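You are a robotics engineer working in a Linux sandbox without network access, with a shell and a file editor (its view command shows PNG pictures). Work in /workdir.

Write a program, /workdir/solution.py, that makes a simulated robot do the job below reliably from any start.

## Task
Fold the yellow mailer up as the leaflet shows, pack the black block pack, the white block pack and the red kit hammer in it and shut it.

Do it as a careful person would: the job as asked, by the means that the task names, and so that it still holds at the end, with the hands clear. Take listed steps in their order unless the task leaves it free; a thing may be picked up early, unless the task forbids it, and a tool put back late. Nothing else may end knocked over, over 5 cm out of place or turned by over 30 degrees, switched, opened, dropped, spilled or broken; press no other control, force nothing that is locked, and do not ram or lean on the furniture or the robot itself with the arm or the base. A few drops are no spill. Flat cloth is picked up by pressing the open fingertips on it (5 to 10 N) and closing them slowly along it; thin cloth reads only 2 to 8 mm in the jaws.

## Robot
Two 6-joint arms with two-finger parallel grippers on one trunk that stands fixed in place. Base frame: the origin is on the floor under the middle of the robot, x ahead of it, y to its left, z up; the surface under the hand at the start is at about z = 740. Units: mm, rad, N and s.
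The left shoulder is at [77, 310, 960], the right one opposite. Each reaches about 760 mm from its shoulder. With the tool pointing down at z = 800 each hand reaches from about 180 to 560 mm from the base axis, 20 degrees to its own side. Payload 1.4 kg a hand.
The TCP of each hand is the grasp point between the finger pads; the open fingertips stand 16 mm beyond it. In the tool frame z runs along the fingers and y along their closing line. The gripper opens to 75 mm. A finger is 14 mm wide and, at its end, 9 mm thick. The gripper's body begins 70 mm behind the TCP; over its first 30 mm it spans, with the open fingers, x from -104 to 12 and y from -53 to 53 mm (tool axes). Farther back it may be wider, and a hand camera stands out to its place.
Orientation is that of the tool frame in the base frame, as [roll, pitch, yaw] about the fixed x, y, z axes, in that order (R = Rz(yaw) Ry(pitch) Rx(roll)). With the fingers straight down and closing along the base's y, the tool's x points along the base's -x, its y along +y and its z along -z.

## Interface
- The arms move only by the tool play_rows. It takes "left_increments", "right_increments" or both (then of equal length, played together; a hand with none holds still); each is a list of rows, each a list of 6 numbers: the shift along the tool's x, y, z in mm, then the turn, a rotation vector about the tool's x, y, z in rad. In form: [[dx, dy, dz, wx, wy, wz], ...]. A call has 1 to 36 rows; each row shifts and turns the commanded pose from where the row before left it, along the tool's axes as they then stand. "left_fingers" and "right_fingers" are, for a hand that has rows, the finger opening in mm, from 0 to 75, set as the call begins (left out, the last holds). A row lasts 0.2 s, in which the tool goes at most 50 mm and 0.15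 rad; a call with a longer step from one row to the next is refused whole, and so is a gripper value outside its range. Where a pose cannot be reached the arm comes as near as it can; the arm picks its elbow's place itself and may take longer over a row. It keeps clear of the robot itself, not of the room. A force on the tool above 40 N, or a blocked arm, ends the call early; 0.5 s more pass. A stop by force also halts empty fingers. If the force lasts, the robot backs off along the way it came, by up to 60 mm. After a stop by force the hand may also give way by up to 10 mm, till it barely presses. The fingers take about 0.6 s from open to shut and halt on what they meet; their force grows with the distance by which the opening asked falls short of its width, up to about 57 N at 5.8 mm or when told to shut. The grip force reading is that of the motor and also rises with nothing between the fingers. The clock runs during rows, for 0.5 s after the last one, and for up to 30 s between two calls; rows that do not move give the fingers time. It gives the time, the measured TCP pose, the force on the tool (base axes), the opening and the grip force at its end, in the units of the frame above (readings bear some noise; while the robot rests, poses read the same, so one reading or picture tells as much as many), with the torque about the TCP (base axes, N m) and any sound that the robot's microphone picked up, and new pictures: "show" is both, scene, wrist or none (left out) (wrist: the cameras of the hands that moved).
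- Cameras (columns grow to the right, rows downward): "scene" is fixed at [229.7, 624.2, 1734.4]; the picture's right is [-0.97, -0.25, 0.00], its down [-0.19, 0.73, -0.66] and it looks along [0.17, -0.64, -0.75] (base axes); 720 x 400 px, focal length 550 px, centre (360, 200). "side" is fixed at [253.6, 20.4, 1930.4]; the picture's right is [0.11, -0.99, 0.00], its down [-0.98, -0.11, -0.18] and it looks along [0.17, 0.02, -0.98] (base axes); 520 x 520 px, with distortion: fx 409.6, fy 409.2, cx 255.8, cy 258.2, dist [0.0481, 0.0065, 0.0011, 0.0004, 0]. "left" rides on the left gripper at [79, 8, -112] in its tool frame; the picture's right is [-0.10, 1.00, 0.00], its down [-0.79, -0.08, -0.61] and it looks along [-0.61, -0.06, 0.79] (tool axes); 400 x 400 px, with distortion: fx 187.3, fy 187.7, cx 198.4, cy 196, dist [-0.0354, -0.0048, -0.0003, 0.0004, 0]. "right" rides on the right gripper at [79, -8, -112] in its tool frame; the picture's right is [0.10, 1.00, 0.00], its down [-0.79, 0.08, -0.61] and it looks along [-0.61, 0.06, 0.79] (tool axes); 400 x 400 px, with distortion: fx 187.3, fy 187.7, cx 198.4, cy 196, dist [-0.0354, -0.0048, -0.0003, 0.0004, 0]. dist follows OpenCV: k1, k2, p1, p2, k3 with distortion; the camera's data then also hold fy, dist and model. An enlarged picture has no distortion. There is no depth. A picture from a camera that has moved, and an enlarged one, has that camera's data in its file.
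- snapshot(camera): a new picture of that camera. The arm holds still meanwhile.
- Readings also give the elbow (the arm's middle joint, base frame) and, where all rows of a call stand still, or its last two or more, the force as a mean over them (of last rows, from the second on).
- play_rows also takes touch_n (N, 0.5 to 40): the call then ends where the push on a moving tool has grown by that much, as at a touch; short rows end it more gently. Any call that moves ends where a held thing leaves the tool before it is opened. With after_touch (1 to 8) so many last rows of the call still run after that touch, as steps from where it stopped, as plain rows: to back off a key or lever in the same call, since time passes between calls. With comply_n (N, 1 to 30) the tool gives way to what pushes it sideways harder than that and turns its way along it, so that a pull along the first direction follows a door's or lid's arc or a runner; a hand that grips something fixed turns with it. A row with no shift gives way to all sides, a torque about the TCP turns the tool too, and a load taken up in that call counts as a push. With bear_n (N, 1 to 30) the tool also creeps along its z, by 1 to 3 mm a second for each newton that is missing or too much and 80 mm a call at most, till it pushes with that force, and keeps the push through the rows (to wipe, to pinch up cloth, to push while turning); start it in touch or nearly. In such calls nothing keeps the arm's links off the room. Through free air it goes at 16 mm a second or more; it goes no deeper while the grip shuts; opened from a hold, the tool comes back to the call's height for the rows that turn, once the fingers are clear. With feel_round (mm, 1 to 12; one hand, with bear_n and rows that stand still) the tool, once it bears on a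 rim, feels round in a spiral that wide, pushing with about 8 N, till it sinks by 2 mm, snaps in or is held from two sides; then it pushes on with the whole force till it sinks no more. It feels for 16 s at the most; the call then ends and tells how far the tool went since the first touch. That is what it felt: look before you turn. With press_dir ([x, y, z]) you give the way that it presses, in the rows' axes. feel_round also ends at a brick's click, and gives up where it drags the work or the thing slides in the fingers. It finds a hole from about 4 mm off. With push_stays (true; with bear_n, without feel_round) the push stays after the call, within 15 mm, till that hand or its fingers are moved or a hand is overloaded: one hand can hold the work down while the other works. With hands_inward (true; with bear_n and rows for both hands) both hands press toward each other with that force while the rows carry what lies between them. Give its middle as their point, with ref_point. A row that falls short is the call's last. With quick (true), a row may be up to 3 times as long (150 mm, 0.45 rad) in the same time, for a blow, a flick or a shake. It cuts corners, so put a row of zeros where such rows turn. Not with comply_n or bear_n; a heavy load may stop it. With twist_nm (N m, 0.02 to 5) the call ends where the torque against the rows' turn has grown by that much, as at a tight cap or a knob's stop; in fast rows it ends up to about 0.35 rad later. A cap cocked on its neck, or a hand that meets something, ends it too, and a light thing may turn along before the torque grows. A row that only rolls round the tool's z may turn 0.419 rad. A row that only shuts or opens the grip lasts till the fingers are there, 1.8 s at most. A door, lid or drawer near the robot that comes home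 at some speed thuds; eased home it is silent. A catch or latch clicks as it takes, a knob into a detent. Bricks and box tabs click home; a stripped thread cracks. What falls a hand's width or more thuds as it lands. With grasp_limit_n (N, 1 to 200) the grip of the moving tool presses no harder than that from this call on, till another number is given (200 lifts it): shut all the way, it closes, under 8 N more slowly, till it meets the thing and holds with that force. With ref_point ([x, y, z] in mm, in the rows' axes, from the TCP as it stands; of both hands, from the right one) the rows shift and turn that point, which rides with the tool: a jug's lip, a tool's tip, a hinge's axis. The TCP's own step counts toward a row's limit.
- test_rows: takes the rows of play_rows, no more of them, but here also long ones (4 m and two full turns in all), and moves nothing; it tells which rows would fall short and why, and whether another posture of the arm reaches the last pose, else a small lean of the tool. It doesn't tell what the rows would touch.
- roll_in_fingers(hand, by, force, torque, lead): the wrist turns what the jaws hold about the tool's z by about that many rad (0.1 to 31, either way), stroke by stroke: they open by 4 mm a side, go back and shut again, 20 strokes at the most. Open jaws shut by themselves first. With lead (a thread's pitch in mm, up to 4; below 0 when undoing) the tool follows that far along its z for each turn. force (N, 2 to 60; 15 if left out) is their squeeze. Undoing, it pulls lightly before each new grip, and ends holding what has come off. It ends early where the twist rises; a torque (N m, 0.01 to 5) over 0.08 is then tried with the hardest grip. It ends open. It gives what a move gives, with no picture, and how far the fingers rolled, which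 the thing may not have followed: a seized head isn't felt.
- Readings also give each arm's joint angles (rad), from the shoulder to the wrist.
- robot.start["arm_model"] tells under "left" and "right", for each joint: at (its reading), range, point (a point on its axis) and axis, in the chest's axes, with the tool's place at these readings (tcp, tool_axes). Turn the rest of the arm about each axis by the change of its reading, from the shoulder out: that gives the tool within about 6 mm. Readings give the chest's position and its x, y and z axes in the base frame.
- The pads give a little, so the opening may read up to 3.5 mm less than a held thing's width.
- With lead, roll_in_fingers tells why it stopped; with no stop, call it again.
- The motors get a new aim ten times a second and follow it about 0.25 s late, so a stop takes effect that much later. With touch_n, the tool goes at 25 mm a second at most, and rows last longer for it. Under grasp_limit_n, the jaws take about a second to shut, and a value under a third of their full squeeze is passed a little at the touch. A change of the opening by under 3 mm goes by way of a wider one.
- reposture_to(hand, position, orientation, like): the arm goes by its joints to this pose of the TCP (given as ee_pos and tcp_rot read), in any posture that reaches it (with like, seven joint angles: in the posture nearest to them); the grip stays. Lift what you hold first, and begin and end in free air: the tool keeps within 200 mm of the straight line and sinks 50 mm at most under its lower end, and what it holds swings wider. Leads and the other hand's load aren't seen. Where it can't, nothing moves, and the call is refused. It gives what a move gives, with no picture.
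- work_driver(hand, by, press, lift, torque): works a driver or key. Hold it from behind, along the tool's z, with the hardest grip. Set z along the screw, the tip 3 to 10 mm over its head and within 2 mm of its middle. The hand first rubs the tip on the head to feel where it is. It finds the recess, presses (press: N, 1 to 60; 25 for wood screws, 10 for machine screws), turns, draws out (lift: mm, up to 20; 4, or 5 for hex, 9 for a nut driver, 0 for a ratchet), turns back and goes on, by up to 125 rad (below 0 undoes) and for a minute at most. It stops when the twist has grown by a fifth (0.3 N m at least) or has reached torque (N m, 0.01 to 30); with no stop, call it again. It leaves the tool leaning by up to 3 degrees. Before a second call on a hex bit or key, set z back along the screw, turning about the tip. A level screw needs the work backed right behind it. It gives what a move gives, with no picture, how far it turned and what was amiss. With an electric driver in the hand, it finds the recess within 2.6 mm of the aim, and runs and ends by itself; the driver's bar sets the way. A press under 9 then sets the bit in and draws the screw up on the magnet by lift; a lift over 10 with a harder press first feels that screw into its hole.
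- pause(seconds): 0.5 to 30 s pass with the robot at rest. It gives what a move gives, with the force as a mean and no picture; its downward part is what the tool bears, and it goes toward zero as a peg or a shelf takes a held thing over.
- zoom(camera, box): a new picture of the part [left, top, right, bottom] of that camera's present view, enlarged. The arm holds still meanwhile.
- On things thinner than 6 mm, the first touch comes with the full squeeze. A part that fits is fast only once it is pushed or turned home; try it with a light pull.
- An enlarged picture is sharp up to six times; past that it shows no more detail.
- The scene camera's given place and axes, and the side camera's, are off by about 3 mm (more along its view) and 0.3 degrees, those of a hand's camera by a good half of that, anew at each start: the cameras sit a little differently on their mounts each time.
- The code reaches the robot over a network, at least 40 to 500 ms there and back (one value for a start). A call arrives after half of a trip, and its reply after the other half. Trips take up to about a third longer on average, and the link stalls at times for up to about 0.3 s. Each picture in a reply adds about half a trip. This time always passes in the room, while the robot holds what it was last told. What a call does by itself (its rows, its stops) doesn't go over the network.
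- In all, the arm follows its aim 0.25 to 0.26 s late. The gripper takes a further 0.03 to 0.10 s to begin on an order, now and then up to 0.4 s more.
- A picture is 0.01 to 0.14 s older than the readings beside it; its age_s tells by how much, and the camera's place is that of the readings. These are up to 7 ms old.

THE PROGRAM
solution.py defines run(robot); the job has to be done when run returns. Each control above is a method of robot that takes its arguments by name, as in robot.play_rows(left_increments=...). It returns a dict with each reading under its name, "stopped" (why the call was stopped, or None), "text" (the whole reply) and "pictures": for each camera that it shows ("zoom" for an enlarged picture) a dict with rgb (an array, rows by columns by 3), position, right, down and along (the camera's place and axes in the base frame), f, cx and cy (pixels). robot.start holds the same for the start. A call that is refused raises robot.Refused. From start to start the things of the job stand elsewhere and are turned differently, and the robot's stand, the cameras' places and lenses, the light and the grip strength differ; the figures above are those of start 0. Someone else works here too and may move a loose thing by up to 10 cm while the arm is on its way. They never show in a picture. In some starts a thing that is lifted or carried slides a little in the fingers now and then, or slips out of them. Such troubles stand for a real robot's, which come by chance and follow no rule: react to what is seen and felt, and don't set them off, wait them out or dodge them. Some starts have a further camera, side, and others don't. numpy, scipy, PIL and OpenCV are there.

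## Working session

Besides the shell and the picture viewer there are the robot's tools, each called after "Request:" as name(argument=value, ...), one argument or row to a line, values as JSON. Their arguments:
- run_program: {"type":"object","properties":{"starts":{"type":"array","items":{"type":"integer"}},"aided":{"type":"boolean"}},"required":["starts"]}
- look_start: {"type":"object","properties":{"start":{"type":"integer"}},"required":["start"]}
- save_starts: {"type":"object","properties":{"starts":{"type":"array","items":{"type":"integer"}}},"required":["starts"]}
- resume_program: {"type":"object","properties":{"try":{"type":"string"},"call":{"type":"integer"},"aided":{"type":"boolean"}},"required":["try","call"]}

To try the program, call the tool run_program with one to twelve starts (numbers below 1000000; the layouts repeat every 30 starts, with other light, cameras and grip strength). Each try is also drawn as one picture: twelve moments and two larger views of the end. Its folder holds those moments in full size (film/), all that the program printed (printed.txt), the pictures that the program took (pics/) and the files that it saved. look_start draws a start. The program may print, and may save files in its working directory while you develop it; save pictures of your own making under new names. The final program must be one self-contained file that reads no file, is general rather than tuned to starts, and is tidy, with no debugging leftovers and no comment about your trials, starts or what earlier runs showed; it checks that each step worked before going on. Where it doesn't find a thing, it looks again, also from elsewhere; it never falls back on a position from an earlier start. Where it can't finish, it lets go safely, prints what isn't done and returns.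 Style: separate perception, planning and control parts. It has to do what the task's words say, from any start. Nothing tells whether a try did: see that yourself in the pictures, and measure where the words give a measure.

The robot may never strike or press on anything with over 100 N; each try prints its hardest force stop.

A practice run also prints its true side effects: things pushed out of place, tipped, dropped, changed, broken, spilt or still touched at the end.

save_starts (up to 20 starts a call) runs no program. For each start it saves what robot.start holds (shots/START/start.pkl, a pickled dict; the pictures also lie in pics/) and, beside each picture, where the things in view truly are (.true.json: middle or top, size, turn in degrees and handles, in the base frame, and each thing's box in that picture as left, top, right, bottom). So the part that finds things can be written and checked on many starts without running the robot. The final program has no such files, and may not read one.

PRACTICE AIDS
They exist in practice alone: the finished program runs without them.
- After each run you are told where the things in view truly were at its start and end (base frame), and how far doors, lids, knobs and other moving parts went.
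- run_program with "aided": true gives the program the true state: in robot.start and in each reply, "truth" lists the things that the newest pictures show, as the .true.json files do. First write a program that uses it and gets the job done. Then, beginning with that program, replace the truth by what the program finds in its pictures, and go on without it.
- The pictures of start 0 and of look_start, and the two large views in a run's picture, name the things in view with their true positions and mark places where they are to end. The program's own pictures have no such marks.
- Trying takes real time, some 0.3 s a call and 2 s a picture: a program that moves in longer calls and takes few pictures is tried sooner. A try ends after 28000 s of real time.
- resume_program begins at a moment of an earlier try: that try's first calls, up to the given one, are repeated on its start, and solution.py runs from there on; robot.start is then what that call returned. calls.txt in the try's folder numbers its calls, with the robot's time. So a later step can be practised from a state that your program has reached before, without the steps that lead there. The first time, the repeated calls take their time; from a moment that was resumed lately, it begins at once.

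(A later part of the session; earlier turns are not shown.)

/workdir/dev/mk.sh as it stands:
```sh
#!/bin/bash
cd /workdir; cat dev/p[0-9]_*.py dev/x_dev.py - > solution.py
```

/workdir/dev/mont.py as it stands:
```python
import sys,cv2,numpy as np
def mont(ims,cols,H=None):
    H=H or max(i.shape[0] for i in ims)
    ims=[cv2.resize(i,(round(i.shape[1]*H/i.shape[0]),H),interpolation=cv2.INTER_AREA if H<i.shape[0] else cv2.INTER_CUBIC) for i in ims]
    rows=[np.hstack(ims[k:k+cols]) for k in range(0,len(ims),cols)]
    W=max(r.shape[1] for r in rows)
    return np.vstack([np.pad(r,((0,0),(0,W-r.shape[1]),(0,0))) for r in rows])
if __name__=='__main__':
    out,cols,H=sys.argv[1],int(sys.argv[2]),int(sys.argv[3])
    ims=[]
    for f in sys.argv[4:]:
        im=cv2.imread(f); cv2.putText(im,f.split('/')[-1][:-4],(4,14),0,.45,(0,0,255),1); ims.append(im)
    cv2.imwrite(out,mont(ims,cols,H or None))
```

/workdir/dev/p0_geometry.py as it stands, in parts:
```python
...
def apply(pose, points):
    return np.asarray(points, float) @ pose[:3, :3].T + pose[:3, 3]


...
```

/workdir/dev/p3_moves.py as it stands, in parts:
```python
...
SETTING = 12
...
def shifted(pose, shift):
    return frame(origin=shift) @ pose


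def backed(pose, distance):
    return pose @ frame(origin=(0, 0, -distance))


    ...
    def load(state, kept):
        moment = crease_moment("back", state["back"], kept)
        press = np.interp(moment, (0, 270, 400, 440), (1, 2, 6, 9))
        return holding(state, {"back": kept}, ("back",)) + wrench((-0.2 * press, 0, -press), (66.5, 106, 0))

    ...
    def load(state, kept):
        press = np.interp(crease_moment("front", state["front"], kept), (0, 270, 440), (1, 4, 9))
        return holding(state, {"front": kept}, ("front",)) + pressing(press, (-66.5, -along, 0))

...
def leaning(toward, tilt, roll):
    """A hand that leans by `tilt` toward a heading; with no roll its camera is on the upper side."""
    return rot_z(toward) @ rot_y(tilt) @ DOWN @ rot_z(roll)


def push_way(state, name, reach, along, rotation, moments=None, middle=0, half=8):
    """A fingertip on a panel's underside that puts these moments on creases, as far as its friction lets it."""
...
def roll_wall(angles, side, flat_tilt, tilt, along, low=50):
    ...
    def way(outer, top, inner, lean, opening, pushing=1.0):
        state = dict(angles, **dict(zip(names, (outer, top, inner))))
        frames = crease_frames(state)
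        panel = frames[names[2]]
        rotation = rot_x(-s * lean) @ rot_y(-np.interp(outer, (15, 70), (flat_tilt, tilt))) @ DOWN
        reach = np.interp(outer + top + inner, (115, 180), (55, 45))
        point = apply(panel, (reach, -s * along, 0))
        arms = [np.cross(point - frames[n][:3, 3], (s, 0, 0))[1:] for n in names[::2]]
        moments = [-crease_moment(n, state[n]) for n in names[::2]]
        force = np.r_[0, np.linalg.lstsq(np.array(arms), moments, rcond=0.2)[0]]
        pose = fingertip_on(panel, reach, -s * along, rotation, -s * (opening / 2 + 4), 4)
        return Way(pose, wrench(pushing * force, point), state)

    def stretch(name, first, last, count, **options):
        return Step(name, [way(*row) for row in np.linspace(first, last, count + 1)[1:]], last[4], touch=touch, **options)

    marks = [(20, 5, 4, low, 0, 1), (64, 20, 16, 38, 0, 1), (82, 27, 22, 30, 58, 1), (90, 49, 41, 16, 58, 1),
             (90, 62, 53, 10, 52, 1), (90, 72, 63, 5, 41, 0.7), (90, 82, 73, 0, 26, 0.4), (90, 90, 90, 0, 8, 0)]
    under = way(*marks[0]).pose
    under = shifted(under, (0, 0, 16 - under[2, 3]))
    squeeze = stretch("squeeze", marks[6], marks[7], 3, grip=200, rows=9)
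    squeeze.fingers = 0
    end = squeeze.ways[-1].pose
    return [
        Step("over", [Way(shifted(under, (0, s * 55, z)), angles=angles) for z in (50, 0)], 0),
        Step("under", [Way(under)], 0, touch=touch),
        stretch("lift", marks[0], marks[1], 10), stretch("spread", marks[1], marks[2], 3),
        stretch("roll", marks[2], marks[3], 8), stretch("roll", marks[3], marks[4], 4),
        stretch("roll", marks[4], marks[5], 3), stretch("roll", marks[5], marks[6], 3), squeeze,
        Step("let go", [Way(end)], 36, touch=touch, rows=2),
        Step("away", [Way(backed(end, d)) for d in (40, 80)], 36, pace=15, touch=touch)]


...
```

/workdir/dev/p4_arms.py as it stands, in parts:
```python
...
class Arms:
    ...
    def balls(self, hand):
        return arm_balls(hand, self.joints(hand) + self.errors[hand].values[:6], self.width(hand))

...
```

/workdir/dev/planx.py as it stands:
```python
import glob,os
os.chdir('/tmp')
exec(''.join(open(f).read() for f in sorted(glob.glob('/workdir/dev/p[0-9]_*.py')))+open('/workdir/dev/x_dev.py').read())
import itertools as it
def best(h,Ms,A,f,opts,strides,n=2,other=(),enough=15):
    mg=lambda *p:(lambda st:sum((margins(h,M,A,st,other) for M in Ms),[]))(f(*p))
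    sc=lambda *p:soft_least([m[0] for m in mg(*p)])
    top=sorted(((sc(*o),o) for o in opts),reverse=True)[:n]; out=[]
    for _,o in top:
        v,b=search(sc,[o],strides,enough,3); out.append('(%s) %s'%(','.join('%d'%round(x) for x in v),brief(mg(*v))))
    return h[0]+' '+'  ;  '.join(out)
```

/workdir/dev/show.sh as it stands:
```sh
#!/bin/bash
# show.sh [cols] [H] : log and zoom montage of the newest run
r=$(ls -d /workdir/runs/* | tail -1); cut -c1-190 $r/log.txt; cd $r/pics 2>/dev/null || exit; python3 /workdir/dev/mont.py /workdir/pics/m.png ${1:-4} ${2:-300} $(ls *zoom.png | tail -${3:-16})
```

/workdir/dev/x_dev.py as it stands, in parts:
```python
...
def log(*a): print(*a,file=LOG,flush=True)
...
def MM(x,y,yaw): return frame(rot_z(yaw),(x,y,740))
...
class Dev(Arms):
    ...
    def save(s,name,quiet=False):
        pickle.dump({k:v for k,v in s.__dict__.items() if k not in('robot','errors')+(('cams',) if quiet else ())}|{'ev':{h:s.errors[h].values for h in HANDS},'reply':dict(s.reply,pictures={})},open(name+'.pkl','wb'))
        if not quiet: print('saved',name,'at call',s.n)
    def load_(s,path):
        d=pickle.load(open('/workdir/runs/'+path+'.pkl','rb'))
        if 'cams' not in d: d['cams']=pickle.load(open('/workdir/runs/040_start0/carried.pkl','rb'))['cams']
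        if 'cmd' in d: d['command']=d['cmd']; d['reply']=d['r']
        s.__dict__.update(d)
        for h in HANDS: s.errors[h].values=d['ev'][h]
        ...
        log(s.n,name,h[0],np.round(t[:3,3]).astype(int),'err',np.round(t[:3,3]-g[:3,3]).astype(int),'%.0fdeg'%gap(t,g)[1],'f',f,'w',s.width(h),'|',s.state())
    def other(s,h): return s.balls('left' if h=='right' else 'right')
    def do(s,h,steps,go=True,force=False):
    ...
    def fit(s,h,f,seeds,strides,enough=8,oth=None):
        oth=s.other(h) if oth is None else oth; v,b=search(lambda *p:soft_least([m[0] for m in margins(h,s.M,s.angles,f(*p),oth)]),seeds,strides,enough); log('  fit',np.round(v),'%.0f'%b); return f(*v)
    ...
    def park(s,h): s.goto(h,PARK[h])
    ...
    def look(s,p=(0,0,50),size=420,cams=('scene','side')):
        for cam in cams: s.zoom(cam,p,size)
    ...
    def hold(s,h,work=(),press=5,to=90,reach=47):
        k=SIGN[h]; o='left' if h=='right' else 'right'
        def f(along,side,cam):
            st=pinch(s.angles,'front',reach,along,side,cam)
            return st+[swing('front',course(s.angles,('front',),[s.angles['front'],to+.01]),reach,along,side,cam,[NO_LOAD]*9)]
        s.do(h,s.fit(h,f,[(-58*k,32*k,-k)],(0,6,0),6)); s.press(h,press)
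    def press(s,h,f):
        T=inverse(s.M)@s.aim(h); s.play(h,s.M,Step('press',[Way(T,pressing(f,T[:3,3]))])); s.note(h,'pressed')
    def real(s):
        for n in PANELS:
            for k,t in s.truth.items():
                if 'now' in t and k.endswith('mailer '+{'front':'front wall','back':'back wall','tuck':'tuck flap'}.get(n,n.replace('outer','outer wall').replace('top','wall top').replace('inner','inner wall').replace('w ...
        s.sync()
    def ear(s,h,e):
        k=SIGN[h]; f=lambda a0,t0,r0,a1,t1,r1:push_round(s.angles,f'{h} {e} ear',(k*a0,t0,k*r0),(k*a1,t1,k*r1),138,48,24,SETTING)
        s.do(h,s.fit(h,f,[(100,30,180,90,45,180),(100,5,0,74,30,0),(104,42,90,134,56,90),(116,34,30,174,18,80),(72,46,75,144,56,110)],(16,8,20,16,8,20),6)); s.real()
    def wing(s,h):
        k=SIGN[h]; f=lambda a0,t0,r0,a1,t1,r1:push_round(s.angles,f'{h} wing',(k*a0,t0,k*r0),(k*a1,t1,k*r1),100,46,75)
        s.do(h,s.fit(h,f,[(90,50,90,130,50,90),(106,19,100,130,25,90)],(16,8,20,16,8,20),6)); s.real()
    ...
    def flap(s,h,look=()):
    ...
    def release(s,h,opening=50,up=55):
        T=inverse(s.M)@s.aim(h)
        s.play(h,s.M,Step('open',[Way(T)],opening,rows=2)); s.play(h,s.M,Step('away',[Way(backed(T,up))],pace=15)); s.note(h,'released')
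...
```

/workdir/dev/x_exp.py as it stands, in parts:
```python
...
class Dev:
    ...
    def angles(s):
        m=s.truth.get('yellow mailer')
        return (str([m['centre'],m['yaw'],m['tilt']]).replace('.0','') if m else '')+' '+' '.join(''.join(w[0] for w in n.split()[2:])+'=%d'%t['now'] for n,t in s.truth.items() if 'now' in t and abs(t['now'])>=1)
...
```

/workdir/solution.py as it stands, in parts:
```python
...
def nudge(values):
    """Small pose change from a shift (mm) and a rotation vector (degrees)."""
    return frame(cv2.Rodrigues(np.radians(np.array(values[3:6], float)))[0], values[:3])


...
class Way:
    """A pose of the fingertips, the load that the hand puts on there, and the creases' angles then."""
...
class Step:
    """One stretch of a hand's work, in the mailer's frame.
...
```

```bash
cd /workdir
sed -n '/^def lean_on_wall/,/^def run/p' runs/057_start0/solution.py | head -n -1 > /tmp/l.py; (echo; echo; cat /tmp/l.py) >> dev/p3_moves.py
cat >> dev/p3_moves.py <<'E'


def right_back_wall(angles, rotation, reach=50, along=94):
    """Nudge the back wall upright from behind, so that its ears stand low enough for the side walls to roll over."""
    def way(back):
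        return push_way(dict(angles, back=back), "back", reach, along, rotation)

    start = way(68).pose
    beside = shifted(start, (0, 35, 0))
    return [Step("over", [Way(backed(beside, 30), angles=angles), Way(beside), Way(start)], 0),
            Step("nudge", [way(a) for a in (80, 92, 99, 92)], 0, pace=4, touch=("back", "left back ear")),
            Step("away", [Way(start), Way(beside), Way(backed(beside, 50))], 0, touch=("back",))]
E
python3 - <<'E'
s=open('/workdir/dev/x_dev.py').read()
s=s.replace("(k*a1,t1,k*r1),138,48,24,SETTING)","(k*a1,t1,k*r1),146 if (h,e)==('left','back') else 138,48,24,SETTING)")
s=s.replace("    def wing(s,h):","""    def nudge(s):
        s.do('left',s.fit('left',lambda a,t,r:right_back_wall(s.angles,leaning(a,t,r)),[(90,55,r) for r in(0,90,180)],(16,8,20),6)); s.real()
    def wing(s,h):""")
open('/workdir/dev/x_dev.py','w').write(s)
E
python3 - <<'E'
exec(open('/workdir/dev/planx.py').read())
A={'back':85,'front':88,'right back ear':87,'right front ear':87,'left front ear':85,'left back ear':80}
M=MM(400,-245,-10)
print(best('left',[M],A,lambda a,t,r:right_back_wall(A,leaning(a,t,r)),[(a,55,r) for a in(80,100) for r in(0,90,180,-90)],(16,8,20),3))
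E
```

```text
l (100,79,95) 8 left wing@nudge | 12 table@away  ;  (164,49,-110) -7 left wing@away | -5 left wing@over  ;  (84,59,-10) -12 reach@nudge | -12 reach@away
```

```bash
cd /workdir; python3 - <<'E'
s=open('/workdir/dev/x_dev.py').read()
s=s.replace("""    def other(s,h): return s.balls('left' if h=='right' else 'right')""","""    def things(s):
        s.seen=getattr(s,'seen',{}); s.seen.update({k:v for k,v in s.truth.items() if 'pack' in k or 'hammer' in k})
        return np.array([(*apply(MM(*t['centre'][:2],t['yaw']),(a*(t['size'][0]/2-8),b*(t['size'][1]/2-8),12)),3) for k,t in s.seen.items() if not k.startswith('goal') for a in np.linspace(-1,1,6) for b in np.linspace(-1,1,4)]).reshape(-1,4)
    def other(s,h): return np.vstack([s.balls('left' if h=='right' else 'right'),s.things()])""")
s=s.replace("[(90,55,r) for r in(0,90,180)]","[(100,75,95)]")
open('/workdir/dev/x_dev.py','w').write(s)
E
python3 -c "
import pickle;d=pickle.load(open('shots/0/start.pkl','rb'));print(d.keys())
import json;print([t for t in json.load(open('$(ls shots/0/pics/*side.true.json)')) if 'pack' in t['name'] or 'hammer' in t['name']])" 2>&1 | cut -c1-900
dev/mk.sh <<'E'
def run(robot):
    d=Dev(robot); d.load_('057_start0/held'); d.seen={t['name']:t for t in pickle.load(open('/workdir/runs/005_start0/cal.pkl','rb'))['r']['truth'] if 'pack' in t['name'] or 'hammer' in t['name']}; log(list(d.seen)); d.real()
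    for e in('back','front'): d.ear('right',e)
    d.press('left',0); d.release('left'); d.park('left'); d.real()
    d.hold('right',to=88); d.real()
    for e in('front','back'): d.ear('left',e)
    d.nudge()
    log({k:v for k,v in d.angles.items() if abs(v)>2}); d.save('ears')
    d.flap('left',(4,6,8)); d.park('left'); d.real(); d.look(); d.save('left_flap'); log({k:v for k,v in d.angles.items() if abs(v)>2})
E
```

```text
Traceback (most recent call last):
  File "<string>", line 3, in <module>
    import json;print([t for t in json.load(open('shots/0/pics/000_side.true.json')) if 'pack' in t['name'] or 'hammer' in t['name']])
                                                                                                  ~^^^^^^^^
TypeError: string indices must be integers, not 'str'
dict_keys(['stopped', 'text', 'time', 'left_ee_pos', 'left_tcp_rot', 'left_wrist_force', 'left_torque', 'left_width', 'left_gripper_force', 'left_joint angles', 'left_elbow', 'right_ee_pos', 'right_tcp_rot', 'right_wrist_force', 'right_torque', 'right_width', 'right_gripper_force', 'right_joint angles', 'right_elbow', 'chest position', 'chest axes', 'pictures', 'arm_model'])
```

Request:
resume_program(
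  try="057_start0",
  call=107,
  aided=true,
)

```text
start 0: the program crashed; ended at 467 s after 51 calls; force stops 0; side effects: kitbox front is still touched; kitbox left roll is still touched; kitbox left inner is still touched; picture: runs/058_start0/film.png
truly, at the start (base frame, mm): yellow mailer middle [382.0, -214.0, 741.0], turned -98.0 degrees; black block pack middle [414.0, 159.0, 756.0], turned -121.0 degrees; yellow mailer inside top [386.0, -214.0, 743.0], turned -98.0 degrees; white block pack middle [490.0, 122.0, 756.0], turned -118.0 degrees; red kit hammer middle [605.0, 65.0, 756.0], turned -26.0 degrees; black two-by-six brick middle [374.0, 441.0, 746.0], turned -91.0 degrees; black two-by-six brick middle [324.0, 438.0, 746.0], turned 92.0 degrees; yellow two-by-two brick middle [423.0, 453.0, 746.0], turned 95.0 degrees; white base plate middle [380.0, 579.0, 742.0], turned -88.0 degrees; black two-by-four brick middle [426.0, 395.0, 746.0], turned 86.0 degrees; yellow mailer front wall middle [282.0, -200.0, 741.0], turned to 0.0 degrees (shut 90.0, open 0.0); black two-by-four brick middle [374.0, 364.0, 746.0], turned 88.0 degrees; black two-by-four brick middle [324.0, 362.0, 746.0], turned -90.0 degrees; yellow mailer left front ear middle [302.0, -66.0, 741.0], turned to -0.0 degrees (shut 90.0, open 0.0); yellow mailer left outer wall middle [403.0, -71.0, 741.0], turned to 0.0 degrees (shut 90.0, open 0.0); black two-by-four brick middle [420.0, 329.0, 746.0], turned -88.0 degrees
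truly, at the end (base frame, mm): yellow mailer middle [400.0, -256.0, 741.0], turned -101.0 degrees; black block pack middle [414.0, 159.0, 756.0], turned -121.0 degrees; yellow mailer inside top [404.0, -257.0, 743.0], turned -101.0 degrees; white block pack middle [490.0, 122.0, 756.0], turned -118.0 degrees; red kit hammer middle [605.0, 66.0, 756.0], turned -26.0 degrees; yellow mailer left inner wall middle [412.0, -190.0, 819.0], turned to 8.9 degrees (shut 90.0, open 0.0); yellow mailer left wall top middle [419.0, -153.0, 814.0], turned to 72.6 degrees (shut 90.0, open 0.0); yellow mailer right front ear middle [343.0, -354.0, 777.0], turned to 86.4 degrees (shut 90.0, open 0.0); yellow mailer left outer wall middle [420.0, -150.0, 777.0], turned to 90.4 degrees (shut 90.0, open 0.0); yellow mailer left front ear middle [382.0, -146.0, 777.0], turned to 90.7 degrees (shut 90.0, open 0.0); yellow mailer front wall middle [333.0, -244.0, 777.0], turned to 87.8 degrees (shut 90.0, open 0.0); yellow mailer left back ear middle [459.0, -161.0, 779.0], turned to 91.5 degrees (shut 90.0, open 0.0); yellow mailer left lid wing middle [503.0, -149.0, 877.0], turned to 0.5 degrees (shut 90.0, open 0.0); yellow mailer right outer wall middle [373.0, -398.0, 742.0], turned to 0.6 degrees (shut 90.0, open 0.0); yellow mailer back wall middle [469.0, -269.0, 777.0], turned to 83.4 degrees (shut 90.0, open 0.0); yellow mailer lid middle [480.0, -271.0, 877.0], turned to 0.3 degrees (shut 90.0, open 0.0)
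truly, parts that move: yellow mailer front wall turns from 90 (shut) to 0 (open) degrees: 0 at the start, 0 to 147.8 on the way, 87.8 at the end; yellow mailer left front ear turns from 90 (shut) to 0 (open) degrees: -0 at the start, -27.8 to 150.5 on the way, 90.7 at the end; yellow mailer left outer wall turns from 90 (shut) to 0 (open) degrees: 0 at the start, 0 to 90.4 on the way, 90.4 at the end; yellow mailer right front ear turns from 90 (shut) to 0 (open) degrees: 0 at the start, -27.8 to 145.6 on the way, 86.4 at the end; yellow mailer right wall top turns from 90 (shut) to 0 (open) degrees: -0 at the start, -0.2 to 0.1 on the way, -0.1 at the end; yellow mailer right inner wall turns from 90 (shut) to 0 (open) degrees: -0 at the start, -0 to 0.2 on the way, 0.1 at the end; yellow mailer right outer wall turns from 90 (shut) to 0 (open) degrees: 0 at the start, -0.2 to 10 on the way, 0.6 at the end; yellow mailer left wall top turns from 90 (shut) to 0 (open) degrees: -0 at the start, -0 to 72.6 on the way, 72.6 at the end
saved ears at call 145
Traceback (most recent call last):
  File "solution.py", line 1060, in run
    d.flap('left',(4,6,8)); d.park('left'); d.real(); d.look(); d.save('left_flap'); log({k:v for k,v in d.angles.items() if abs(v)>2})
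    ~~~~~~^^^^^^^^^^^^^^^^
  File "solution.py", line 1029, in flap
    if abs((inverse(s.M)@s.tip(h))[2,3]-(inverse(s.M)@s.aim(h))[2,3])>32: s.look(size=300); raise RuntimeError('stuck')
                                                                                            ^^^^^^^^^^^^^^^^^^^^^^^^^^^
RuntimeError: stuck
```

```bash
cd /workdir; dev/show.sh 5 300 | tail -36
```

```text
['black block pack', 'white block pack', 'red kit hammer']
  fit [ 96.  34.  80. 134.  56.  90.] 7
111 push r [ 29 -72  30] err [-3  2  2] 1deg f [ 2.7  3.  -2.8] w 0.0 | [393, -257, 743, -10, 1] bw=82 rbe=-26
112 back r [  22 -121   32] err [0 1 3] 0deg f [ 0.8  0.7 -1.4] w 0.0 | [393, -257, 743, -10, 1] 
  fit [108.  33.   0.  74.  30.   0.] 6
117 push r [-35 -75  26] err [-9  3  0] 2deg f [-0.3  1.5 -1.1] w 0.0 | [396, -255, 742, -10, 0] rfe=145 lbe=-5
118 back r [ -23 -120   25] err [-3  1  0] 1deg f [0.6 0.  0. ] w 0.0 | [396, -255, 742, -10, 0] rfe=86
120 pressed l [-70  73  49] err [-1 -1  1] 0deg f [ 0.3 -0.2 -0.3] w 2.3 | [396, -254, 742, -10, 0] 
122 released l [-68 100  94] err [ 1 -3 -1] 0deg f [-0.1  0.5  0.8] w 49.8 | [396, -254, 741, -10, 0] 
  fit [ 58 -32   1] 9
126 down r [-67 -60  51] err [ 1 -2  3] 0deg f [ 0.6  1.6 -3.8] w 36.0 | [396, -254, 741, -10, 0] 
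127 close r [-67 -60  51] err [ 1 -2  3] 0deg f [ 0.6  1.4 -3.6] w 2.2 | [399, -255, 742, -10, 0] 
128 swing r [-67 -60  51] err [ 1 -2  3] 0deg f [ 0.7  1.4 -3.5] w 2.2 | [399, -255, 742, -10, 0] 
129 pressed r [-67 -61  51] err [ 1 -3  2] 0deg f [ 0.5  1.4 -8. ] w 2.2 | [399, -255, 742, -10, 0] 
  fit [100.  46. 240.  90.  45. 180.] 7
133 push l [-37  72  25] err [-10  -5  -1] 2deg f [-0.3 -1.4 -1.2] w 0.0 | [400, -256, 741, -11, 0] lfe=150
134 back l [-21 122  22] err [-1  2 -5] 1deg f [-0.2  0.4  1.2] w 0.0 | [400, -256, 741, -11, 0] lfe=90
  fit [106.  49.  70. 118.  68.  90.] 3
  plan 3 left back ear@over | 6 left back ear@push
139 push l [37 69 29] err [ 0 -1  0] 0deg f [ 1.2 -1.7 -1.5] w 0.0 | [400, -256, 741, -11, 0] lbe=139 bw=80
140 back l [ 22 115  27] err [ 0  0 -4] 0deg f [-0.6  1.   0.9] w 0.0 | [400, -256, 741, -11, 0] lbe=83
  fit [100.  81. 110.] 6
144 nudge l [77 96 50] err [ 2  2 -2] 1deg f [-0.2 -0.4  0.2] w 0.0 | [400, -256, 742, -11, 0] bw=89
{'front': 88.0, 'back': 81.7, 'left front ear': 89.7, 'left back ear': 83.3, 'right front ear': 86.6, 'right back ear': -26.8}
  fit [ 0. 28. -8.] -0
146 tipped r [-71 -71  59] err [ 0 -3  2] 1deg f [ 0.6  2.1 -3. ] w 2.2 | [398, -257, 764, -10, 10] row=10 bw=81
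  plan 0 other arm or things@over | 9 table@over
149 under l [ -7 235  19] err [1 1 3] 0deg f [ 0.2 -0.9 -1. ] w 0.0 | [398, -257, 764, -10, 10] 
150 down r [-70 -60  51] err [ 1 -2  2] 0deg f [ 0.4  1.3 -8. ] w 2.2 | [400, -256, 742, -10, 0] liw=5 lwt=5 low=11
151 lift l [ -7 140 125] err [1 0 0] 1deg f [ 0.1 -0.9  0.1] w 0.0 | [400, -256, 741, -10, 0] liw=6 low=73 lbe=86
152 spread l [ -8 108 117] err [ 0 -6 11] 2deg f [ 0.8 -1.5 -2.5] w 57.6 | [400, -256, 741, -10, 0] liw=12 lwt=13 low=90 lbe=90
153 roll l [-6 77 88] err [  2 -14  14] 4deg f [ 0.4  0.2 -3.7] w 57.6 | [400, -256, 741, -10, 0] liw=15 lwt=55
154 roll l [-6 74 83] err [  2 -15  25] 4deg f [ 2. -1. -8.] w 52.2 | [400, -256, 741, -10, 0] liw=11 lwt=65
155 roll l [-3 80 80] err [  5 -10  34] 4deg f [  2.7  -1.7 -10.5] w 40.7 | [400, -256, 741, -11, 0] liw=9 lwt=72 lbe=91
```

```bash
cd /workdir
python3 - <<'E'
s=open('/workdir/dev/p3_moves.py').read()
s=s.replace("reach = np.interp(outer + top + inner, (115, 180), (55, 45))","reach = np.interp(outer + top + inner, (115, 180, 270), (55, 52, 45))")
a=s.index("    marks = [(20, 5, 4, low"); b=s.index("    under = way(*marks[0]).pose")
s=s[:a]+"""    marks = [(20, 5, 4, low, 0, 1), (70, 12, 10, 38, 0, 1), (88, 25, 16, 28, 74, 1), (90, 62, 28, 12, 74, 0.7),
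             (90, 84, 50, 4, 74, 0.7), (90, 88, 62, 0, 48, 0.5), (90, 90, 74, 0, 26, 0.3), (90, 90, 90, 0, 8, 0)]
"""+s[b:]
s=s.replace("""stretch("roll", marks[3], marks[4], 4),""","""stretch("roll", marks[3], marks[4], 6),""")
open('/workdir/dev/p3_moves.py','w').write(s)
E
dev/mk.sh <<'E'
def run(robot):
    d=Dev(robot); d.load_('058_start0/ears'); d.last={}; d.real()
    d.flap('left',(4,6,8)); d.park('left'); d.real(); d.look(); d.save('left_flap'); log({k:v for k,v in d.angles.items() if abs(v)>2})
E
```

```text
(no output)
```

Request:
resume_program(
  try="058_start0",
  call=145,
  aided=true,
)

```text
start 0: the program crashed; ended at 466 s after 10 calls; force stops 0; side effects: kitbox front is still touched; kitbox left inner is still touched; picture: runs/059_start0/film.png
truly, at the start (base frame, mm): yellow mailer middle [382.0, -214.0, 741.0], turned -98.0 degrees; black block pack middle [414.0, 159.0, 756.0], turned -121.0 degrees; yellow mailer inside top [386.0, -214.0, 743.0], turned -98.0 degrees; white block pack middle [490.0, 122.0, 756.0], turned -118.0 degrees; red kit hammer middle [605.0, 65.0, 756.0], turned -26.0 degrees; black two-by-six brick middle [374.0, 441.0, 746.0], turned -91.0 degrees; black two-by-six brick middle [324.0, 438.0, 746.0], turned 92.0 degrees; yellow two-by-two brick middle [423.0, 453.0, 746.0], turned 95.0 degrees; white base plate middle [380.0, 579.0, 742.0], turned -88.0 degrees; black two-by-four brick middle [426.0, 395.0, 746.0], turned 86.0 degrees; yellow mailer front wall middle [282.0, -200.0, 741.0], turned to 0.0 degrees (shut 90.0, open 0.0); black two-by-four brick middle [374.0, 364.0, 746.0], turned 88.0 degrees; black two-by-four brick middle [324.0, 362.0, 746.0], turned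 -90.0 degrees; yellow mailer left front ear middle [302.0, -66.0, 741.0], turned to -0.0 degrees (shut 90.0, open 0.0); yellow mailer left outer wall middle [403.0, -71.0, 741.0], turned to 0.0 degrees (shut 90.0, open 0.0); black two-by-four brick middle [420.0, 329.0, 746.0], turned -88.0 degrees
truly, at the end (base frame, mm): yellow mailer middle [400.0, -256.0, 742.0], turned -100.0 degrees; black block pack middle [414.0, 159.0, 756.0], turned -121.0 degrees; yellow mailer inside top [404.0, -256.0, 743.0], turned -100.0 degrees; white block pack middle [490.0, 122.0, 756.0], turned -118.0 degrees; red kit hammer middle [605.0, 66.0, 756.0], turned -26.0 degrees; yellow mailer left wall top middle [427.0, -105.0, 801.0], turned to 27.4 degrees (shut 90.0, open 0.0); yellow mailer left inner wall middle [427.0, -106.0, 839.0], turned to 13.7 degrees (shut 90.0, open 0.0); yellow mailer left outer wall middle [423.0, -127.0, 770.0], turned to 52.0 degrees (shut 90.0, open 0.0); yellow mailer left front ear middle [381.0, -143.0, 777.0], turned to 85.2 degrees (shut 90.0, open 0.0); yellow mailer right front ear middle [343.0, -354.0, 777.0], turned to 85.3 degrees (shut 90.0, open 0.0); yellow mailer left back ear middle [462.0, -155.0, 780.0], turned to 80.4 degrees (shut 90.0, open 0.0); yellow mailer front wall middle [333.0, -243.0, 777.0], turned to 87.3 degrees (shut 90.0, open 0.0); yellow mailer left lid wing middle [509.0, -149.0, 876.0], turned to 0.5 degrees (shut 90.0, open 0.0); yellow mailer right outer wall middle [374.0, -397.0, 742.0], turned to 0.6 degrees (shut 90.0, open 0.0); yellow mailer right wall top middle [368.0, -436.0, 742.0], turned to -0.1 degrees (shut 90.0, open 0.0); yellow mailer back wall middle [471.0, -268.0, 777.0], turned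 to 80.4 degrees (shut 90.0, open 0.0)
truly, parts that move: yellow mailer front wall turns from 90 (shut) to 0 (open) degrees: 0 at the start, 0 to 90.3 on the way, 87.3 at the end; yellow mailer left front ear turns from 90 (shut) to 0 (open) degrees: -0 at the start, -12.1 to 150.9 on the way, 85.2 at the end; yellow mailer left outer wall turns from 90 (shut) to 0 (open) degrees: 0 at the start, 0 to 72.5 on the way, 52 at the end; yellow mailer left wall top turns from 90 (shut) to 0 (open) degrees: 0.1 at the start, 0.1 to 27.4 on the way, 27.4 at the end; yellow mailer left back ear turns from 90 (shut) to 0 (open) degrees: -5.2 at the start, -5.2 to 135.4 on the way, 80.4 at the end; yellow mailer back wall turns from 90 (shut) to 0 (open) degrees: 84.9 at the start, 76.4 to 84.9 on the way, 80.4 at the end; yellow mailer left inner wall turns from 90 (shut) to 0 (open) degrees: 0.1 at the start, 0.1 to 15.3 on the way, 13.7 at the end; yellow mailer left lid wing turns from 90 (shut) to 0 (open) degrees: 0.5 at the start, 0.5 to 0.5 on the way, 0.5 at the end
Traceback (most recent call last):
  File "solution.py", line 1054, in run
    d.flap('left',(4,6,8)); d.park('left'); d.real(); d.look(); d.save('left_flap'); log({k:v for k,v in d.angles.items() if abs(v)>2})
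    ~~~~~~^^^^^^^^^^^^^^^^
  File "solution.py", line 1027, in flap
    s.do(h,[x],go=False,force=True)
    ~~~~^^^^^^^^^^^^^^^^^^^^^^^^^^^
  File "solution.py", line 962, in do
    s.play(h,s.M,st)
    ~~~~~~^^^^^^^^^^
  File "solution.py", line 893, in play
    self.follow({hand: ways}, step.pace, step.rows, **options)
    ~~~~~~~~~~~^^^^^^^^^^^^^^^^^^^^^^^^^^^^^^^^^^^^^^^^^^^^^^^
  File "solution.py", line 866, in follow
    self.send({hand: self.rows(hand, ways, pace, least) for hand, ways in paths.items()}, **options)
    ~~~~~~~~~^^^^^^^^^^^^^^^^^^^^^^^^^^^^^^^^^^^^^^^^^^^^^^^^^^^^^^^^^^^^^^^^^^^^^^^^^^^^^^^^^^^^^^^
  File "solution.py", line 883, in send
    raise Trouble(stopped)
<run_path>.Trouble: stopped in row 3 (left hand): the held thing left the tool; the commanded pose is now the measured one
```

```bash
cd /workdir; dev/show.sh 5 300 | tail -36
```

```text
  fit [ 0. 28. -8.] -0
146 tipped r [-72 -71  59] err [ 0 -3  2] 1deg f [ 0.6  2.1 -2.7] w 2.2 | [399, -258, 764, -10, 11] rfe=85 fw=90 lbe=80 row=10 bw=80 lfe=89 rbe=-22
  plan 0 other arm or things@over | 9 table@over
149 under l [ -6 236  19] err [2 1 3] 1deg f [ 0.1 -0.9 -1. ] w 0.0 | [398, -257, 764, -10, 11] 
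150 down r [-70 -61  50] err [ 1 -3  2] 0deg f [ 0.4  1.5 -7.9] w 2.2 | [400, -256, 742, -10, 0] liw=5 fw=87 lwt=5 low=11
151 lift l [ -9 140 127] err [-1 -1 -1] 1deg f [-0.1 -0.6  0.4] w 0.0 | [400, -256, 741, -11, 0] liw=6 lwt=7 low=72 lbe=85
152 spread l [ -9 116 107] err [-1  1  1] 0deg f [ 0.4 -1.7 -1.2] w 73.8 | [400, -256, 741, -11, 0] liw=2 lwt=2 low=65 lbe=83
153 roll l [-7 94 76] err [1 3 3] 0deg f [ 0.3 -1.5 -1.9] w 73.8 | [400, -256, 741, -11, 0] low=71 lbe=85
154 roll l [ -6 116  57] err [ 2 13 15] 2deg f [ 1.8 -3.2 -7.7] w 73.9 | [400, -256, 741, -11, 0] lwt=23 low=49 liw=15 lbe=80
   TEXT stopped in row 3 (left hand): the held thing left the tool; the commanded pose is now the measured one
```

```bash
cd /workdir; python3 - <<'E'
s=open('/workdir/dev/p3_moves.py').read()
s=s.replace("reach = np.interp(outer + top + inner, (115, 180, 270), (55, 52, 45))","reach = np.interp(outer + top + inner, (65, 110), (55, 45))")
a=s.index("    marks = [(20, 5, 4, low"); b=s.index("    under = way(*marks[0]).pose")
s=s[:a]+"""    marks = [(20, 5, 4, low, 0, 1), (60, 10, 8, 42, 0, 1), (86, 18, 14, 26, 0, 1), (90, 26, 16, 22, 22, 1),
             (90, 36, 18, 18, 44, 1), (90, 46, 20, 15, 68, 0.8), (90, 66, 28, 10, 68, 0.7), (90, 84, 50, 4, 68, 0.7),
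             (90, 88, 62, 0, 46, 0.5), (90, 90, 74, 0, 26, 0.3), (90, 90, 90, 0, 8, 0)]
"""+s[b:]
s=s.replace("""stretch("squeeze", marks[6], marks[7], 3""","""stretch("squeeze", marks[-2], marks[-1], 3""")
a=s.index("""        stretch("lift", marks[0]"""); b=s.index("""        Step("let go", [Way(end)], 36""")
s=s[:a]+"""        *(stretch("roll", a, b, int(sum(b[:3]) - sum(a[:3])) // 7 + 1) for a, b in zip(marks, marks[1:-1])), squeeze,
"""+s[b:]
open('/workdir/dev/p3_moves.py','w').write(s)
E
dev/mk.sh <<'E'
def run(robot):
    d=Dev(robot); d.load_('058_start0/ears'); d.last={}; d.real()
    d.flap('left',(5,7,9)); d.park('left'); d.real(); d.look(); d.save('left_flap'); log({k:v for k,v in d.angles.items() if abs(v)>2})
E
```

```text
(no output)
```

Request:
resume_program(
  try="058_start0",
  call=145,
  aided=true,
)

```text
start 0: the program crashed; ended at 471 s after 17 calls; force stops 0; side effects: kitbox front is still touched; kitbox left side is still touched; kitbox left inner is still touched; picture: runs/060_start0/film.png
truly, at the start (base frame, mm): yellow mailer middle [382.0, -214.0, 741.0], turned -98.0 degrees; black block pack middle [414.0, 159.0, 756.0], turned -121.0 degrees; yellow mailer inside top [386.0, -214.0, 743.0], turned -98.0 degrees; white block pack middle [490.0, 122.0, 756.0], turned -118.0 degrees; red kit hammer middle [605.0, 65.0, 756.0], turned -26.0 degrees; black two-by-six brick middle [374.0, 441.0, 746.0], turned -91.0 degrees; black two-by-six brick middle [324.0, 438.0, 746.0], turned 92.0 degrees; yellow two-by-two brick middle [423.0, 453.0, 746.0], turned 95.0 degrees; white base plate middle [380.0, 579.0, 742.0], turned -88.0 degrees; black two-by-four brick middle [426.0, 395.0, 746.0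], turned 86.0 degrees; yellow mailer front wall middle [282.0, -200.0, 741.0], turned to 0.0 degrees (shut 90.0, open 0.0); black two-by-four brick middle [374.0, 364.0, 746.0], turned 88.0 degrees; black two-by-four brick middle [324.0, 362.0, 746.0], turned -90.0 degrees; yellow mailer left front ear middle [302.0, -66.0, 741.0], turned to -0.0 degrees (shut 90.0, open 0.0); yellow mailer left outer wall middle [403.0, -71.0, 741.0], turned to 0.0 degrees (shut 90.0, open 0.0); black two-by-four brick middle [420.0, 329.0, 746.0], turned -88.0 degrees
truly, at the end (base frame, mm): yellow mailer middle [401.0, -256.0, 741.0], turned -100.0 degrees; black block pack middle [414.0, 159.0, 756.0], turned -121.0 degrees; yellow mailer inside top [404.0, -257.0, 743.0], turned -100.0 degrees; white block pack middle [490.0, 122.0, 756.0], turned -118.0 degrees; red kit hammer middle [605.0, 66.0, 756.0], turned -26.0 degrees; yellow mailer left wall top middle [420.0, -152.0, 813.0], turned to 76.9 degrees (shut 90.0, open 0.0); yellow mailer left inner wall middle [413.0, -190.0, 814.0], turned to 13.8 degrees (shut 90.0, open 0.0); yellow mailer right front ear middle [344.0, -355.0, 777.0], turned to 85.3 degrees (shut 90.0, open 0.0); yellow mailer left outer wall middle [420.0, -149.0, 777.0], turned to 89.5 degrees (shut 90.0, open 0.0); yellow mailer left front ear middle [382.0, -146.0, 777.0], turned to 89.9 degrees (shut 90.0, open 0.0); yellow mailer front wall middle [334.0, -243.0, 777.0], turned to 87.5 degrees (shut 90.0, open 0.0); yellow mailer left back ear middle [460.0, -164.0, 780.0], turned to 96.5 degrees (shut 90.0, open 0.0); yellow mailer left lid wing middle [508.0, -150.0, 877.0], turned to 0.5 degrees (shut 90.0, open 0.0); yellow mailer right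 outer wall middle [374.0, -397.0, 742.0], turned to 0.6 degrees (shut 90.0, open 0.0); yellow mailer back wall middle [471.0, -269.0, 777.0], turned to 81.5 degrees (shut 90.0, open 0.0); yellow mailer lid middle [485.0, -271.0, 876.0], turned to 0.4 degrees (shut 90.0, open 0.0)
truly, parts that move: yellow mailer front wall turns from 90 (shut) to 0 (open) degrees: 0 at the start, 0 to 90.1 on the way, 87.5 at the end; yellow mailer left front ear turns from 90 (shut) to 0 (open) degrees: -0 at the start, -0 to 90.1 on the way, 89.9 at the end; yellow mailer left outer wall turns from 90 (shut) to 0 (open) degrees: 0 at the start, 0 to 90.3 on the way, 89.5 at the end; yellow mailer right front ear turns from 90 (shut) to 0 (open) degrees: 85.5 at the start, 85.3 to 85.5 on the way, 85.3 at the end; yellow mailer left inner wall turns from 90 (shut) to 0 (open) degrees: 0.1 at the start, 0.1 to 14.7 on the way, 13.8 at the end; yellow mailer left wall top turns from 90 (shut) to 0 (open) degrees: 0.1 at the start, 0.1 to 79.1 on the way, 76.9 at the end; yellow mailer left back ear turns from 90 (shut) to 0 (open) degrees: 80.5 at the start, 80.5 to 96.5 on the way, 96.5 at the end; yellow mailer left lid wing turns from 90 (shut) to 0 (open) degrees: 0.5 at the start, 0.5 to 0.5 on the way, 0.5 at the end
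Traceback (most recent call last):
  File "solution.py", line 1053, in run
    d.flap('left',(5,7,9)); d.park('left'); d.real(); d.look(); d.save('left_flap'); log({k:v for k,v in d.angles.items() if abs(v)>2})
    ~~~~~~^^^^^^^^^^^^^^^^
  File "solution.py", line 1028, in flap
    if abs((inverse(s.M)@s.tip(h))[2,3]-(inverse(s.M)@s.aim(h))[2,3])>32: s.look(size=300); raise RuntimeError('stuck')
                                                                                            ^^^^^^^^^^^^^^^^^^^^^^^^^^^
RuntimeError: stuck
```

```bash
cd /workdir; dev/show.sh 5 300 | tail -36
```

```text
  fit [ 0. 28. -8.] -0
146 tipped r [-71 -70  60] err [ 0 -2  2] 1deg f [ 0.6  2.  -3. ] w 2.2 | [399, -258, 765, -10, 11] rfe=85 fw=90 lbe=80 row=10 bw=80 lfe=89 rbe=-22
  plan 0 other arm or things@over | 9 table@over
149 under l [ -7 236  20] err [1 1 4] 1deg f [ 0.3 -1.1 -1.1] w 0.0 | [399, -258, 765, -10, 11] 
150 down r [-70 -61  50] err [ 2 -3  2] 1deg f [ 0.3  1.5 -7.8] w 2.2 | [400, -256, 742, -10, 0] liw=5 fw=87 lwt=5 low=11
151 roll l [ -8 165 117] err [ 0 -1  1] 1deg f [ 0.2 -0.9  0.1] w 0.0 | [401, -256, 741, -10, 0] liw=7 lwt=7 low=60 lbe=82
152 roll l [ -7  98 129] err [ 1 -2  9] 2deg f [ 0.8 -2.1 -2.2] w 0.0 | [401, -256, 741, -10, 0] lwt=9 low=90 lbe=90
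153 roll l [ -6  89 122] err [ 2 -5 11] 2deg f [ 0.6 -1.7 -2.5] w 22.0 | [401, -256, 741, -10, 0] liw=14 lwt=20
154 roll l [ -5  87 115] err [ 3 -9 14] 3deg f [ 0.5 -1.1 -2.7] w 44.2 | [401, -256, 741, -10, 0] lwt=30
155 roll l [ -5  87 110] err [  3 -14  19] 4deg f [ 0.8 -0.6 -3.4] w 67.6 | [401, -256, 741, -10, 0] lwt=37
156 roll l [-4 81 85] err [  4 -14  14] 4deg f [ 0.1  0.4 -2.8] w 67.6 | [401, -256, 741, -10, 0] lwt=67 low=85
158 roll l [-2 87 77] err [  6 -16  32] 4deg f [ 2.2 -0.8 -9.2] w 67.5 | [401, -256, 741, -10, 0] lwt=79 low=81 lbe=87
159 roll l [-2 86 75] err [  6 -15  37] 4deg f [  2.8  -0.9 -10.9] w 46.0 | [401, -256, 741, -10, 0] lwt=76 low=89 lbe=96
```

```bash
cd /workdir/runs/060_start0/pics; python3 /workdir/dev/mont.py /workdir/pics/m.png 2 520 $(ls *zoom.png | tail -4)
```

```text
(no output)
```

View /workdir/pics/m.png

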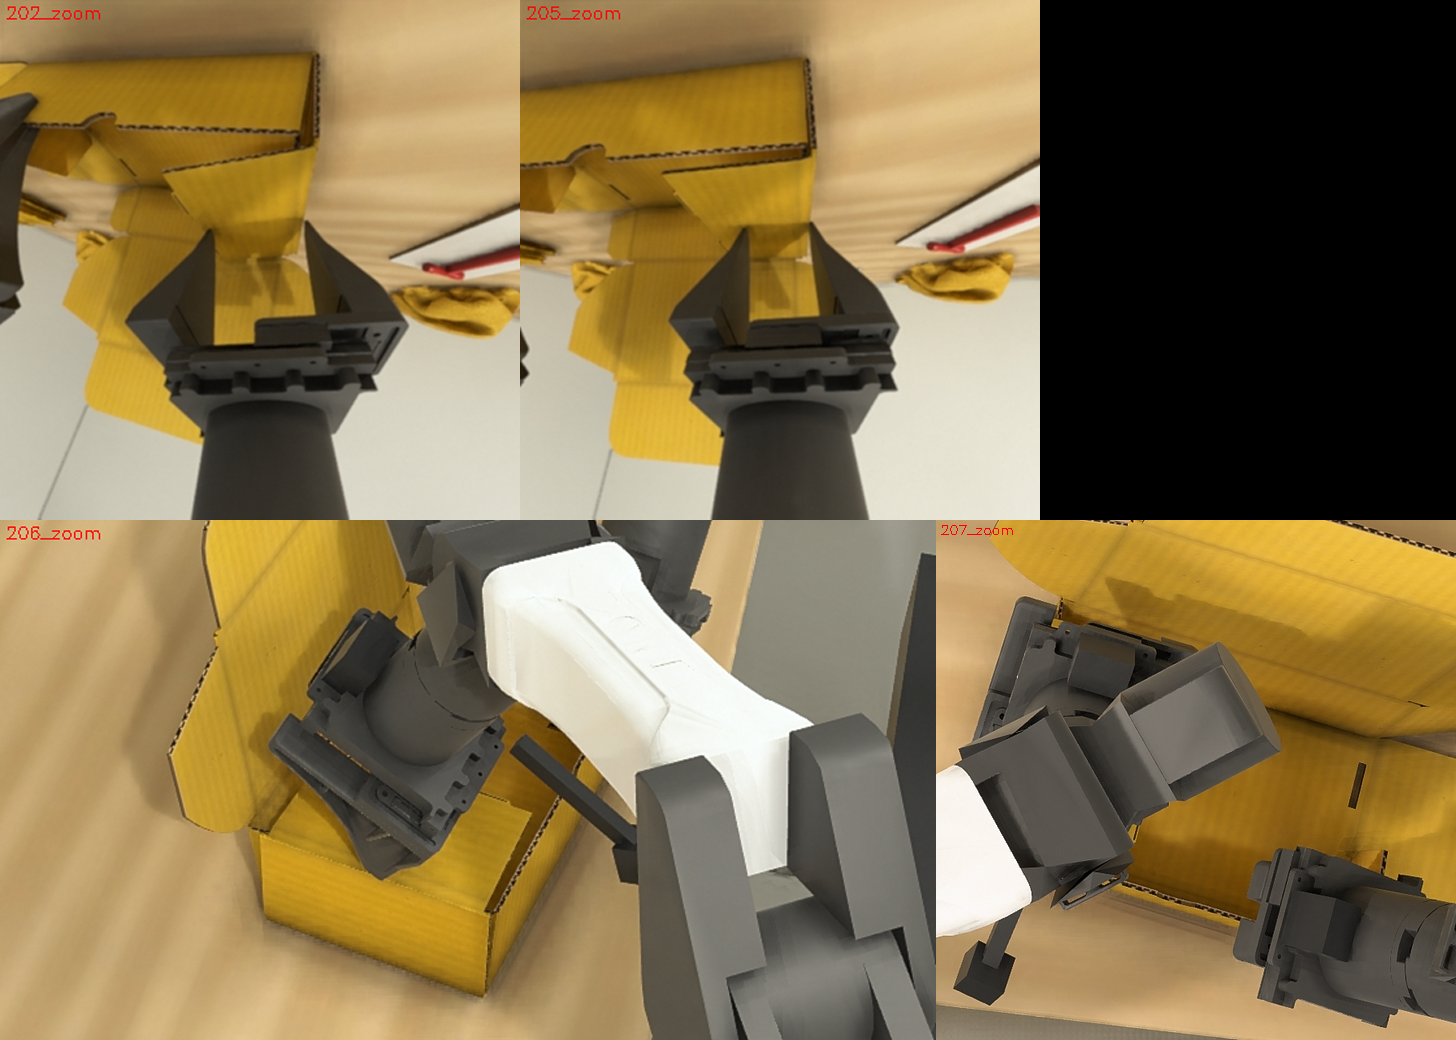

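```bash
cd /workdir; python3 - <<'E'
s=open('/workdir/dev/p3_moves.py').read()
s=s.replace("reach = np.interp(outer + top + inner, (65, 110), (55, 45))","reach = np.interp(outer + top + inner, (65, 110, 200, 270), (55, 50, 50, 45))")
a=s.index("    marks = [(20, 5, 4, low"); b=s.index("    under = way(*marks[0]).pose")
s=s[:a]+"""    marks = [(20, 5, 4, low, 0, 1), (60, 8, 7, 42, 0, 1), (88, 14, 12, 28, 0, 1), (90, 26, 14, 25, 25, 1),
             (90, 38, 14, 24, 50, 1), (90, 50, 14, 24, 75, 0.8), (90, 80, 14, 22, 75, 0.8), (90, 86, 44, 10, 75, 0.8),
             (90, 88, 60, 4, 50, 0.5), (90, 90, 74, 0, 27, 0.3), (90, 90, 90, 0, 8, 0)]
"""+s[b:]
open('/workdir/dev/p3_moves.py','w').write(s)
E
dev/mk.sh <<'E'
def run(robot):
    d=Dev(robot); d.load_('058_start0/ears'); d.last={}; d.real()
    d.flap('left',(5,7,9)); d.park('left'); d.real(); d.look(); d.save('left_flap'); log({k:v for k,v in d.angles.items() if abs(v)>2})
E
```

```text
(no output)
```

Request:
resume_program(
  try="058_start0",
  call=145,
  aided=true,
)

```text
start 0: the program crashed; ended at 467 s after 14 calls; force stops 0; side effects: kitbox front is still touched; kitbox left roll is still touched; picture: runs/061_start0/film.png
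truly, at the start (base frame, mm): yellow mailer middle [382.0, -214.0, 741.0], turned -98.0 degrees; black block pack middle [414.0, 159.0, 756.0], turned -121.0 degrees; yellow mailer inside top [386.0, -214.0, 743.0], turned -98.0 degrees; white block pack middle [490.0, 122.0, 756.0], turned -118.0 degrees; red kit hammer middle [605.0, 65.0, 756.0], turned -26.0 degrees; black two-by-six brick middle [374.0, 441.0, 746.0], turned -91.0 degrees; black two-by-six brick middle [324.0, 438.0, 746.0], turned 92.0 degrees; yellow two-by-two brick middle [423.0, 453.0, 746.0], turned 95.0 degrees; white base plate middle [380.0, 579.0, 742.0], turned -88.0 degrees; black two-by-four brick middle [426.0, 395.0, 746.0], turned 86.0 degrees; yellow mailer front wall middle [282.0, -200.0, 741.0], turned to 0.0 degrees (shut 90.0, open 0.0); black two-by-four brick middle [374.0, 364.0, 746.0], turned 88.0 degrees; black two-by-four brick middle [324.0, 362.0, 746.0], turned -90.0 degrees; yellow mailer left front ear middle [302.0, -66.0, 741.0], turned to -0.0 degrees (shut 90.0, open 0.0); yellow mailer left outer wall middle [403.0, -71.0, 741.0], turned to 0.0 degrees (shut 90.0, open 0.0); black two-by-four brick middle [420.0, 329.0, 746.0], turned -88.0 degrees
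truly, at the end (base frame, mm): yellow mailer middle [401.0, -256.0, 741.0], turned -101.0 degrees; black block pack middle [414.0, 159.0, 756.0], turned -121.0 degrees; yellow mailer inside top [404.0, -257.0, 743.0], turned -101.0 degrees; white block pack middle [490.0, 122.0, 756.0], turned -118.0 degrees; red kit hammer middle [605.0, 66.0, 756.0], turned -26.0 degrees; yellow mailer left inner wall middle [419.0, -158.0, 854.0], turned to -0.2 degrees (shut 90.0, open 0.0); yellow mailer left wall top middle [420.0, -151.0, 816.0], turned to 10.7 degrees (shut 90.0, open 0.0); yellow mailer right front ear middle [343.0, -355.0, 777.0], turned to 85.3 degrees (shut 90.0, open 0.0); yellow mailer front wall middle [334.0, -244.0, 777.0], turned to 87.4 degrees (shut 90.0, open 0.0); yellow mailer left outer wall middle [420.0, -150.0, 777.0], turned to 90.3 degrees (shut 90.0, open 0.0); yellow mailer left front ear middle [382.0, -146.0, 777.0], turned to 90.0 degrees (shut 90.0, open 0.0); yellow mailer left back ear middle [461.0, -161.0, 780.0], turned to 90.1 degrees (shut 90.0, open 0.0); yellow mailer left lid wing middle [510.0, -151.0, 877.0], turned to 0.5 degrees (shut 90.0, open 0.0); yellow mailer right outer wall middle [374.0, -398.0, 742.0], turned to 0.6 degrees (shut 90.0, open 0.0); yellow mailer lid middle [487.0, -272.0, 876.0], turned to 0.4 degrees (shut 90.0, open 0.0); yellow mailer back wall middle [472.0, -269.0, 777.0], turned to 80.7 degrees (shut 90.0, open 0.0)
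truly, parts that move: yellow mailer front wall turns from 90 (shut) to 0 (open) degrees: 0 at the start, 0 to 90.2 on the way, 87.4 at the end; yellow mailer left front ear turns from 90 (shut) to 0 (open) degrees: -0 at the start, -0 to 90.1 on the way, 90 at the end; yellow mailer left outer wall turns from 90 (shut) to 0 (open) degrees: 0 at the start, 0 to 90.4 on the way, 90.3 at the end; yellow mailer right front ear turns from 90 (shut) to 0 (open) degrees: 85.5 at the start, 85.3 to 85.5 on the way, 85.3 at the end; yellow mailer left inner wall turns from 90 (shut) to 0 (open) degrees: 0.1 at the start, -0.2 to 14.2 on the way, -0.2 at the end; yellow mailer left wall top turns from 90 (shut) to 0 (open) degrees: 0.1 at the start, 0.1 to 26.7 on the way, 10.7 at the end; yellow mailer left back ear turns from 90 (shut) to 0 (open) degrees: 80.5 at the start, 80.5 to 90.6 on the way, 90.1 at the end; yellow mailer left lid wing turns from 90 (shut) to 0 (open) degrees: 0.5 at the start, 0.5 to 0.5 on the way, 0.5 at the end
Traceback (most recent call last):
  File "solution.py", line 1053, in run
    d.flap('left',(5,7,9)); d.park('left'); d.real(); d.look(); d.save('left_flap'); log({k:v for k,v in d.angles.items() if abs(v)>2})
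    ~~~~~~^^^^^^^^^^^^^^^^
  File "solution.py", line 1028, in flap
    if abs((inverse(s.M)@s.tip(h))[2,3]-(inverse(s.M)@s.aim(h))[2,3])>32: s.look(size=300); raise RuntimeError('stuck')
                                                                                            ^^^^^^^^^^^^^^^^^^^^^^^^^^^
RuntimeError: stuck
```

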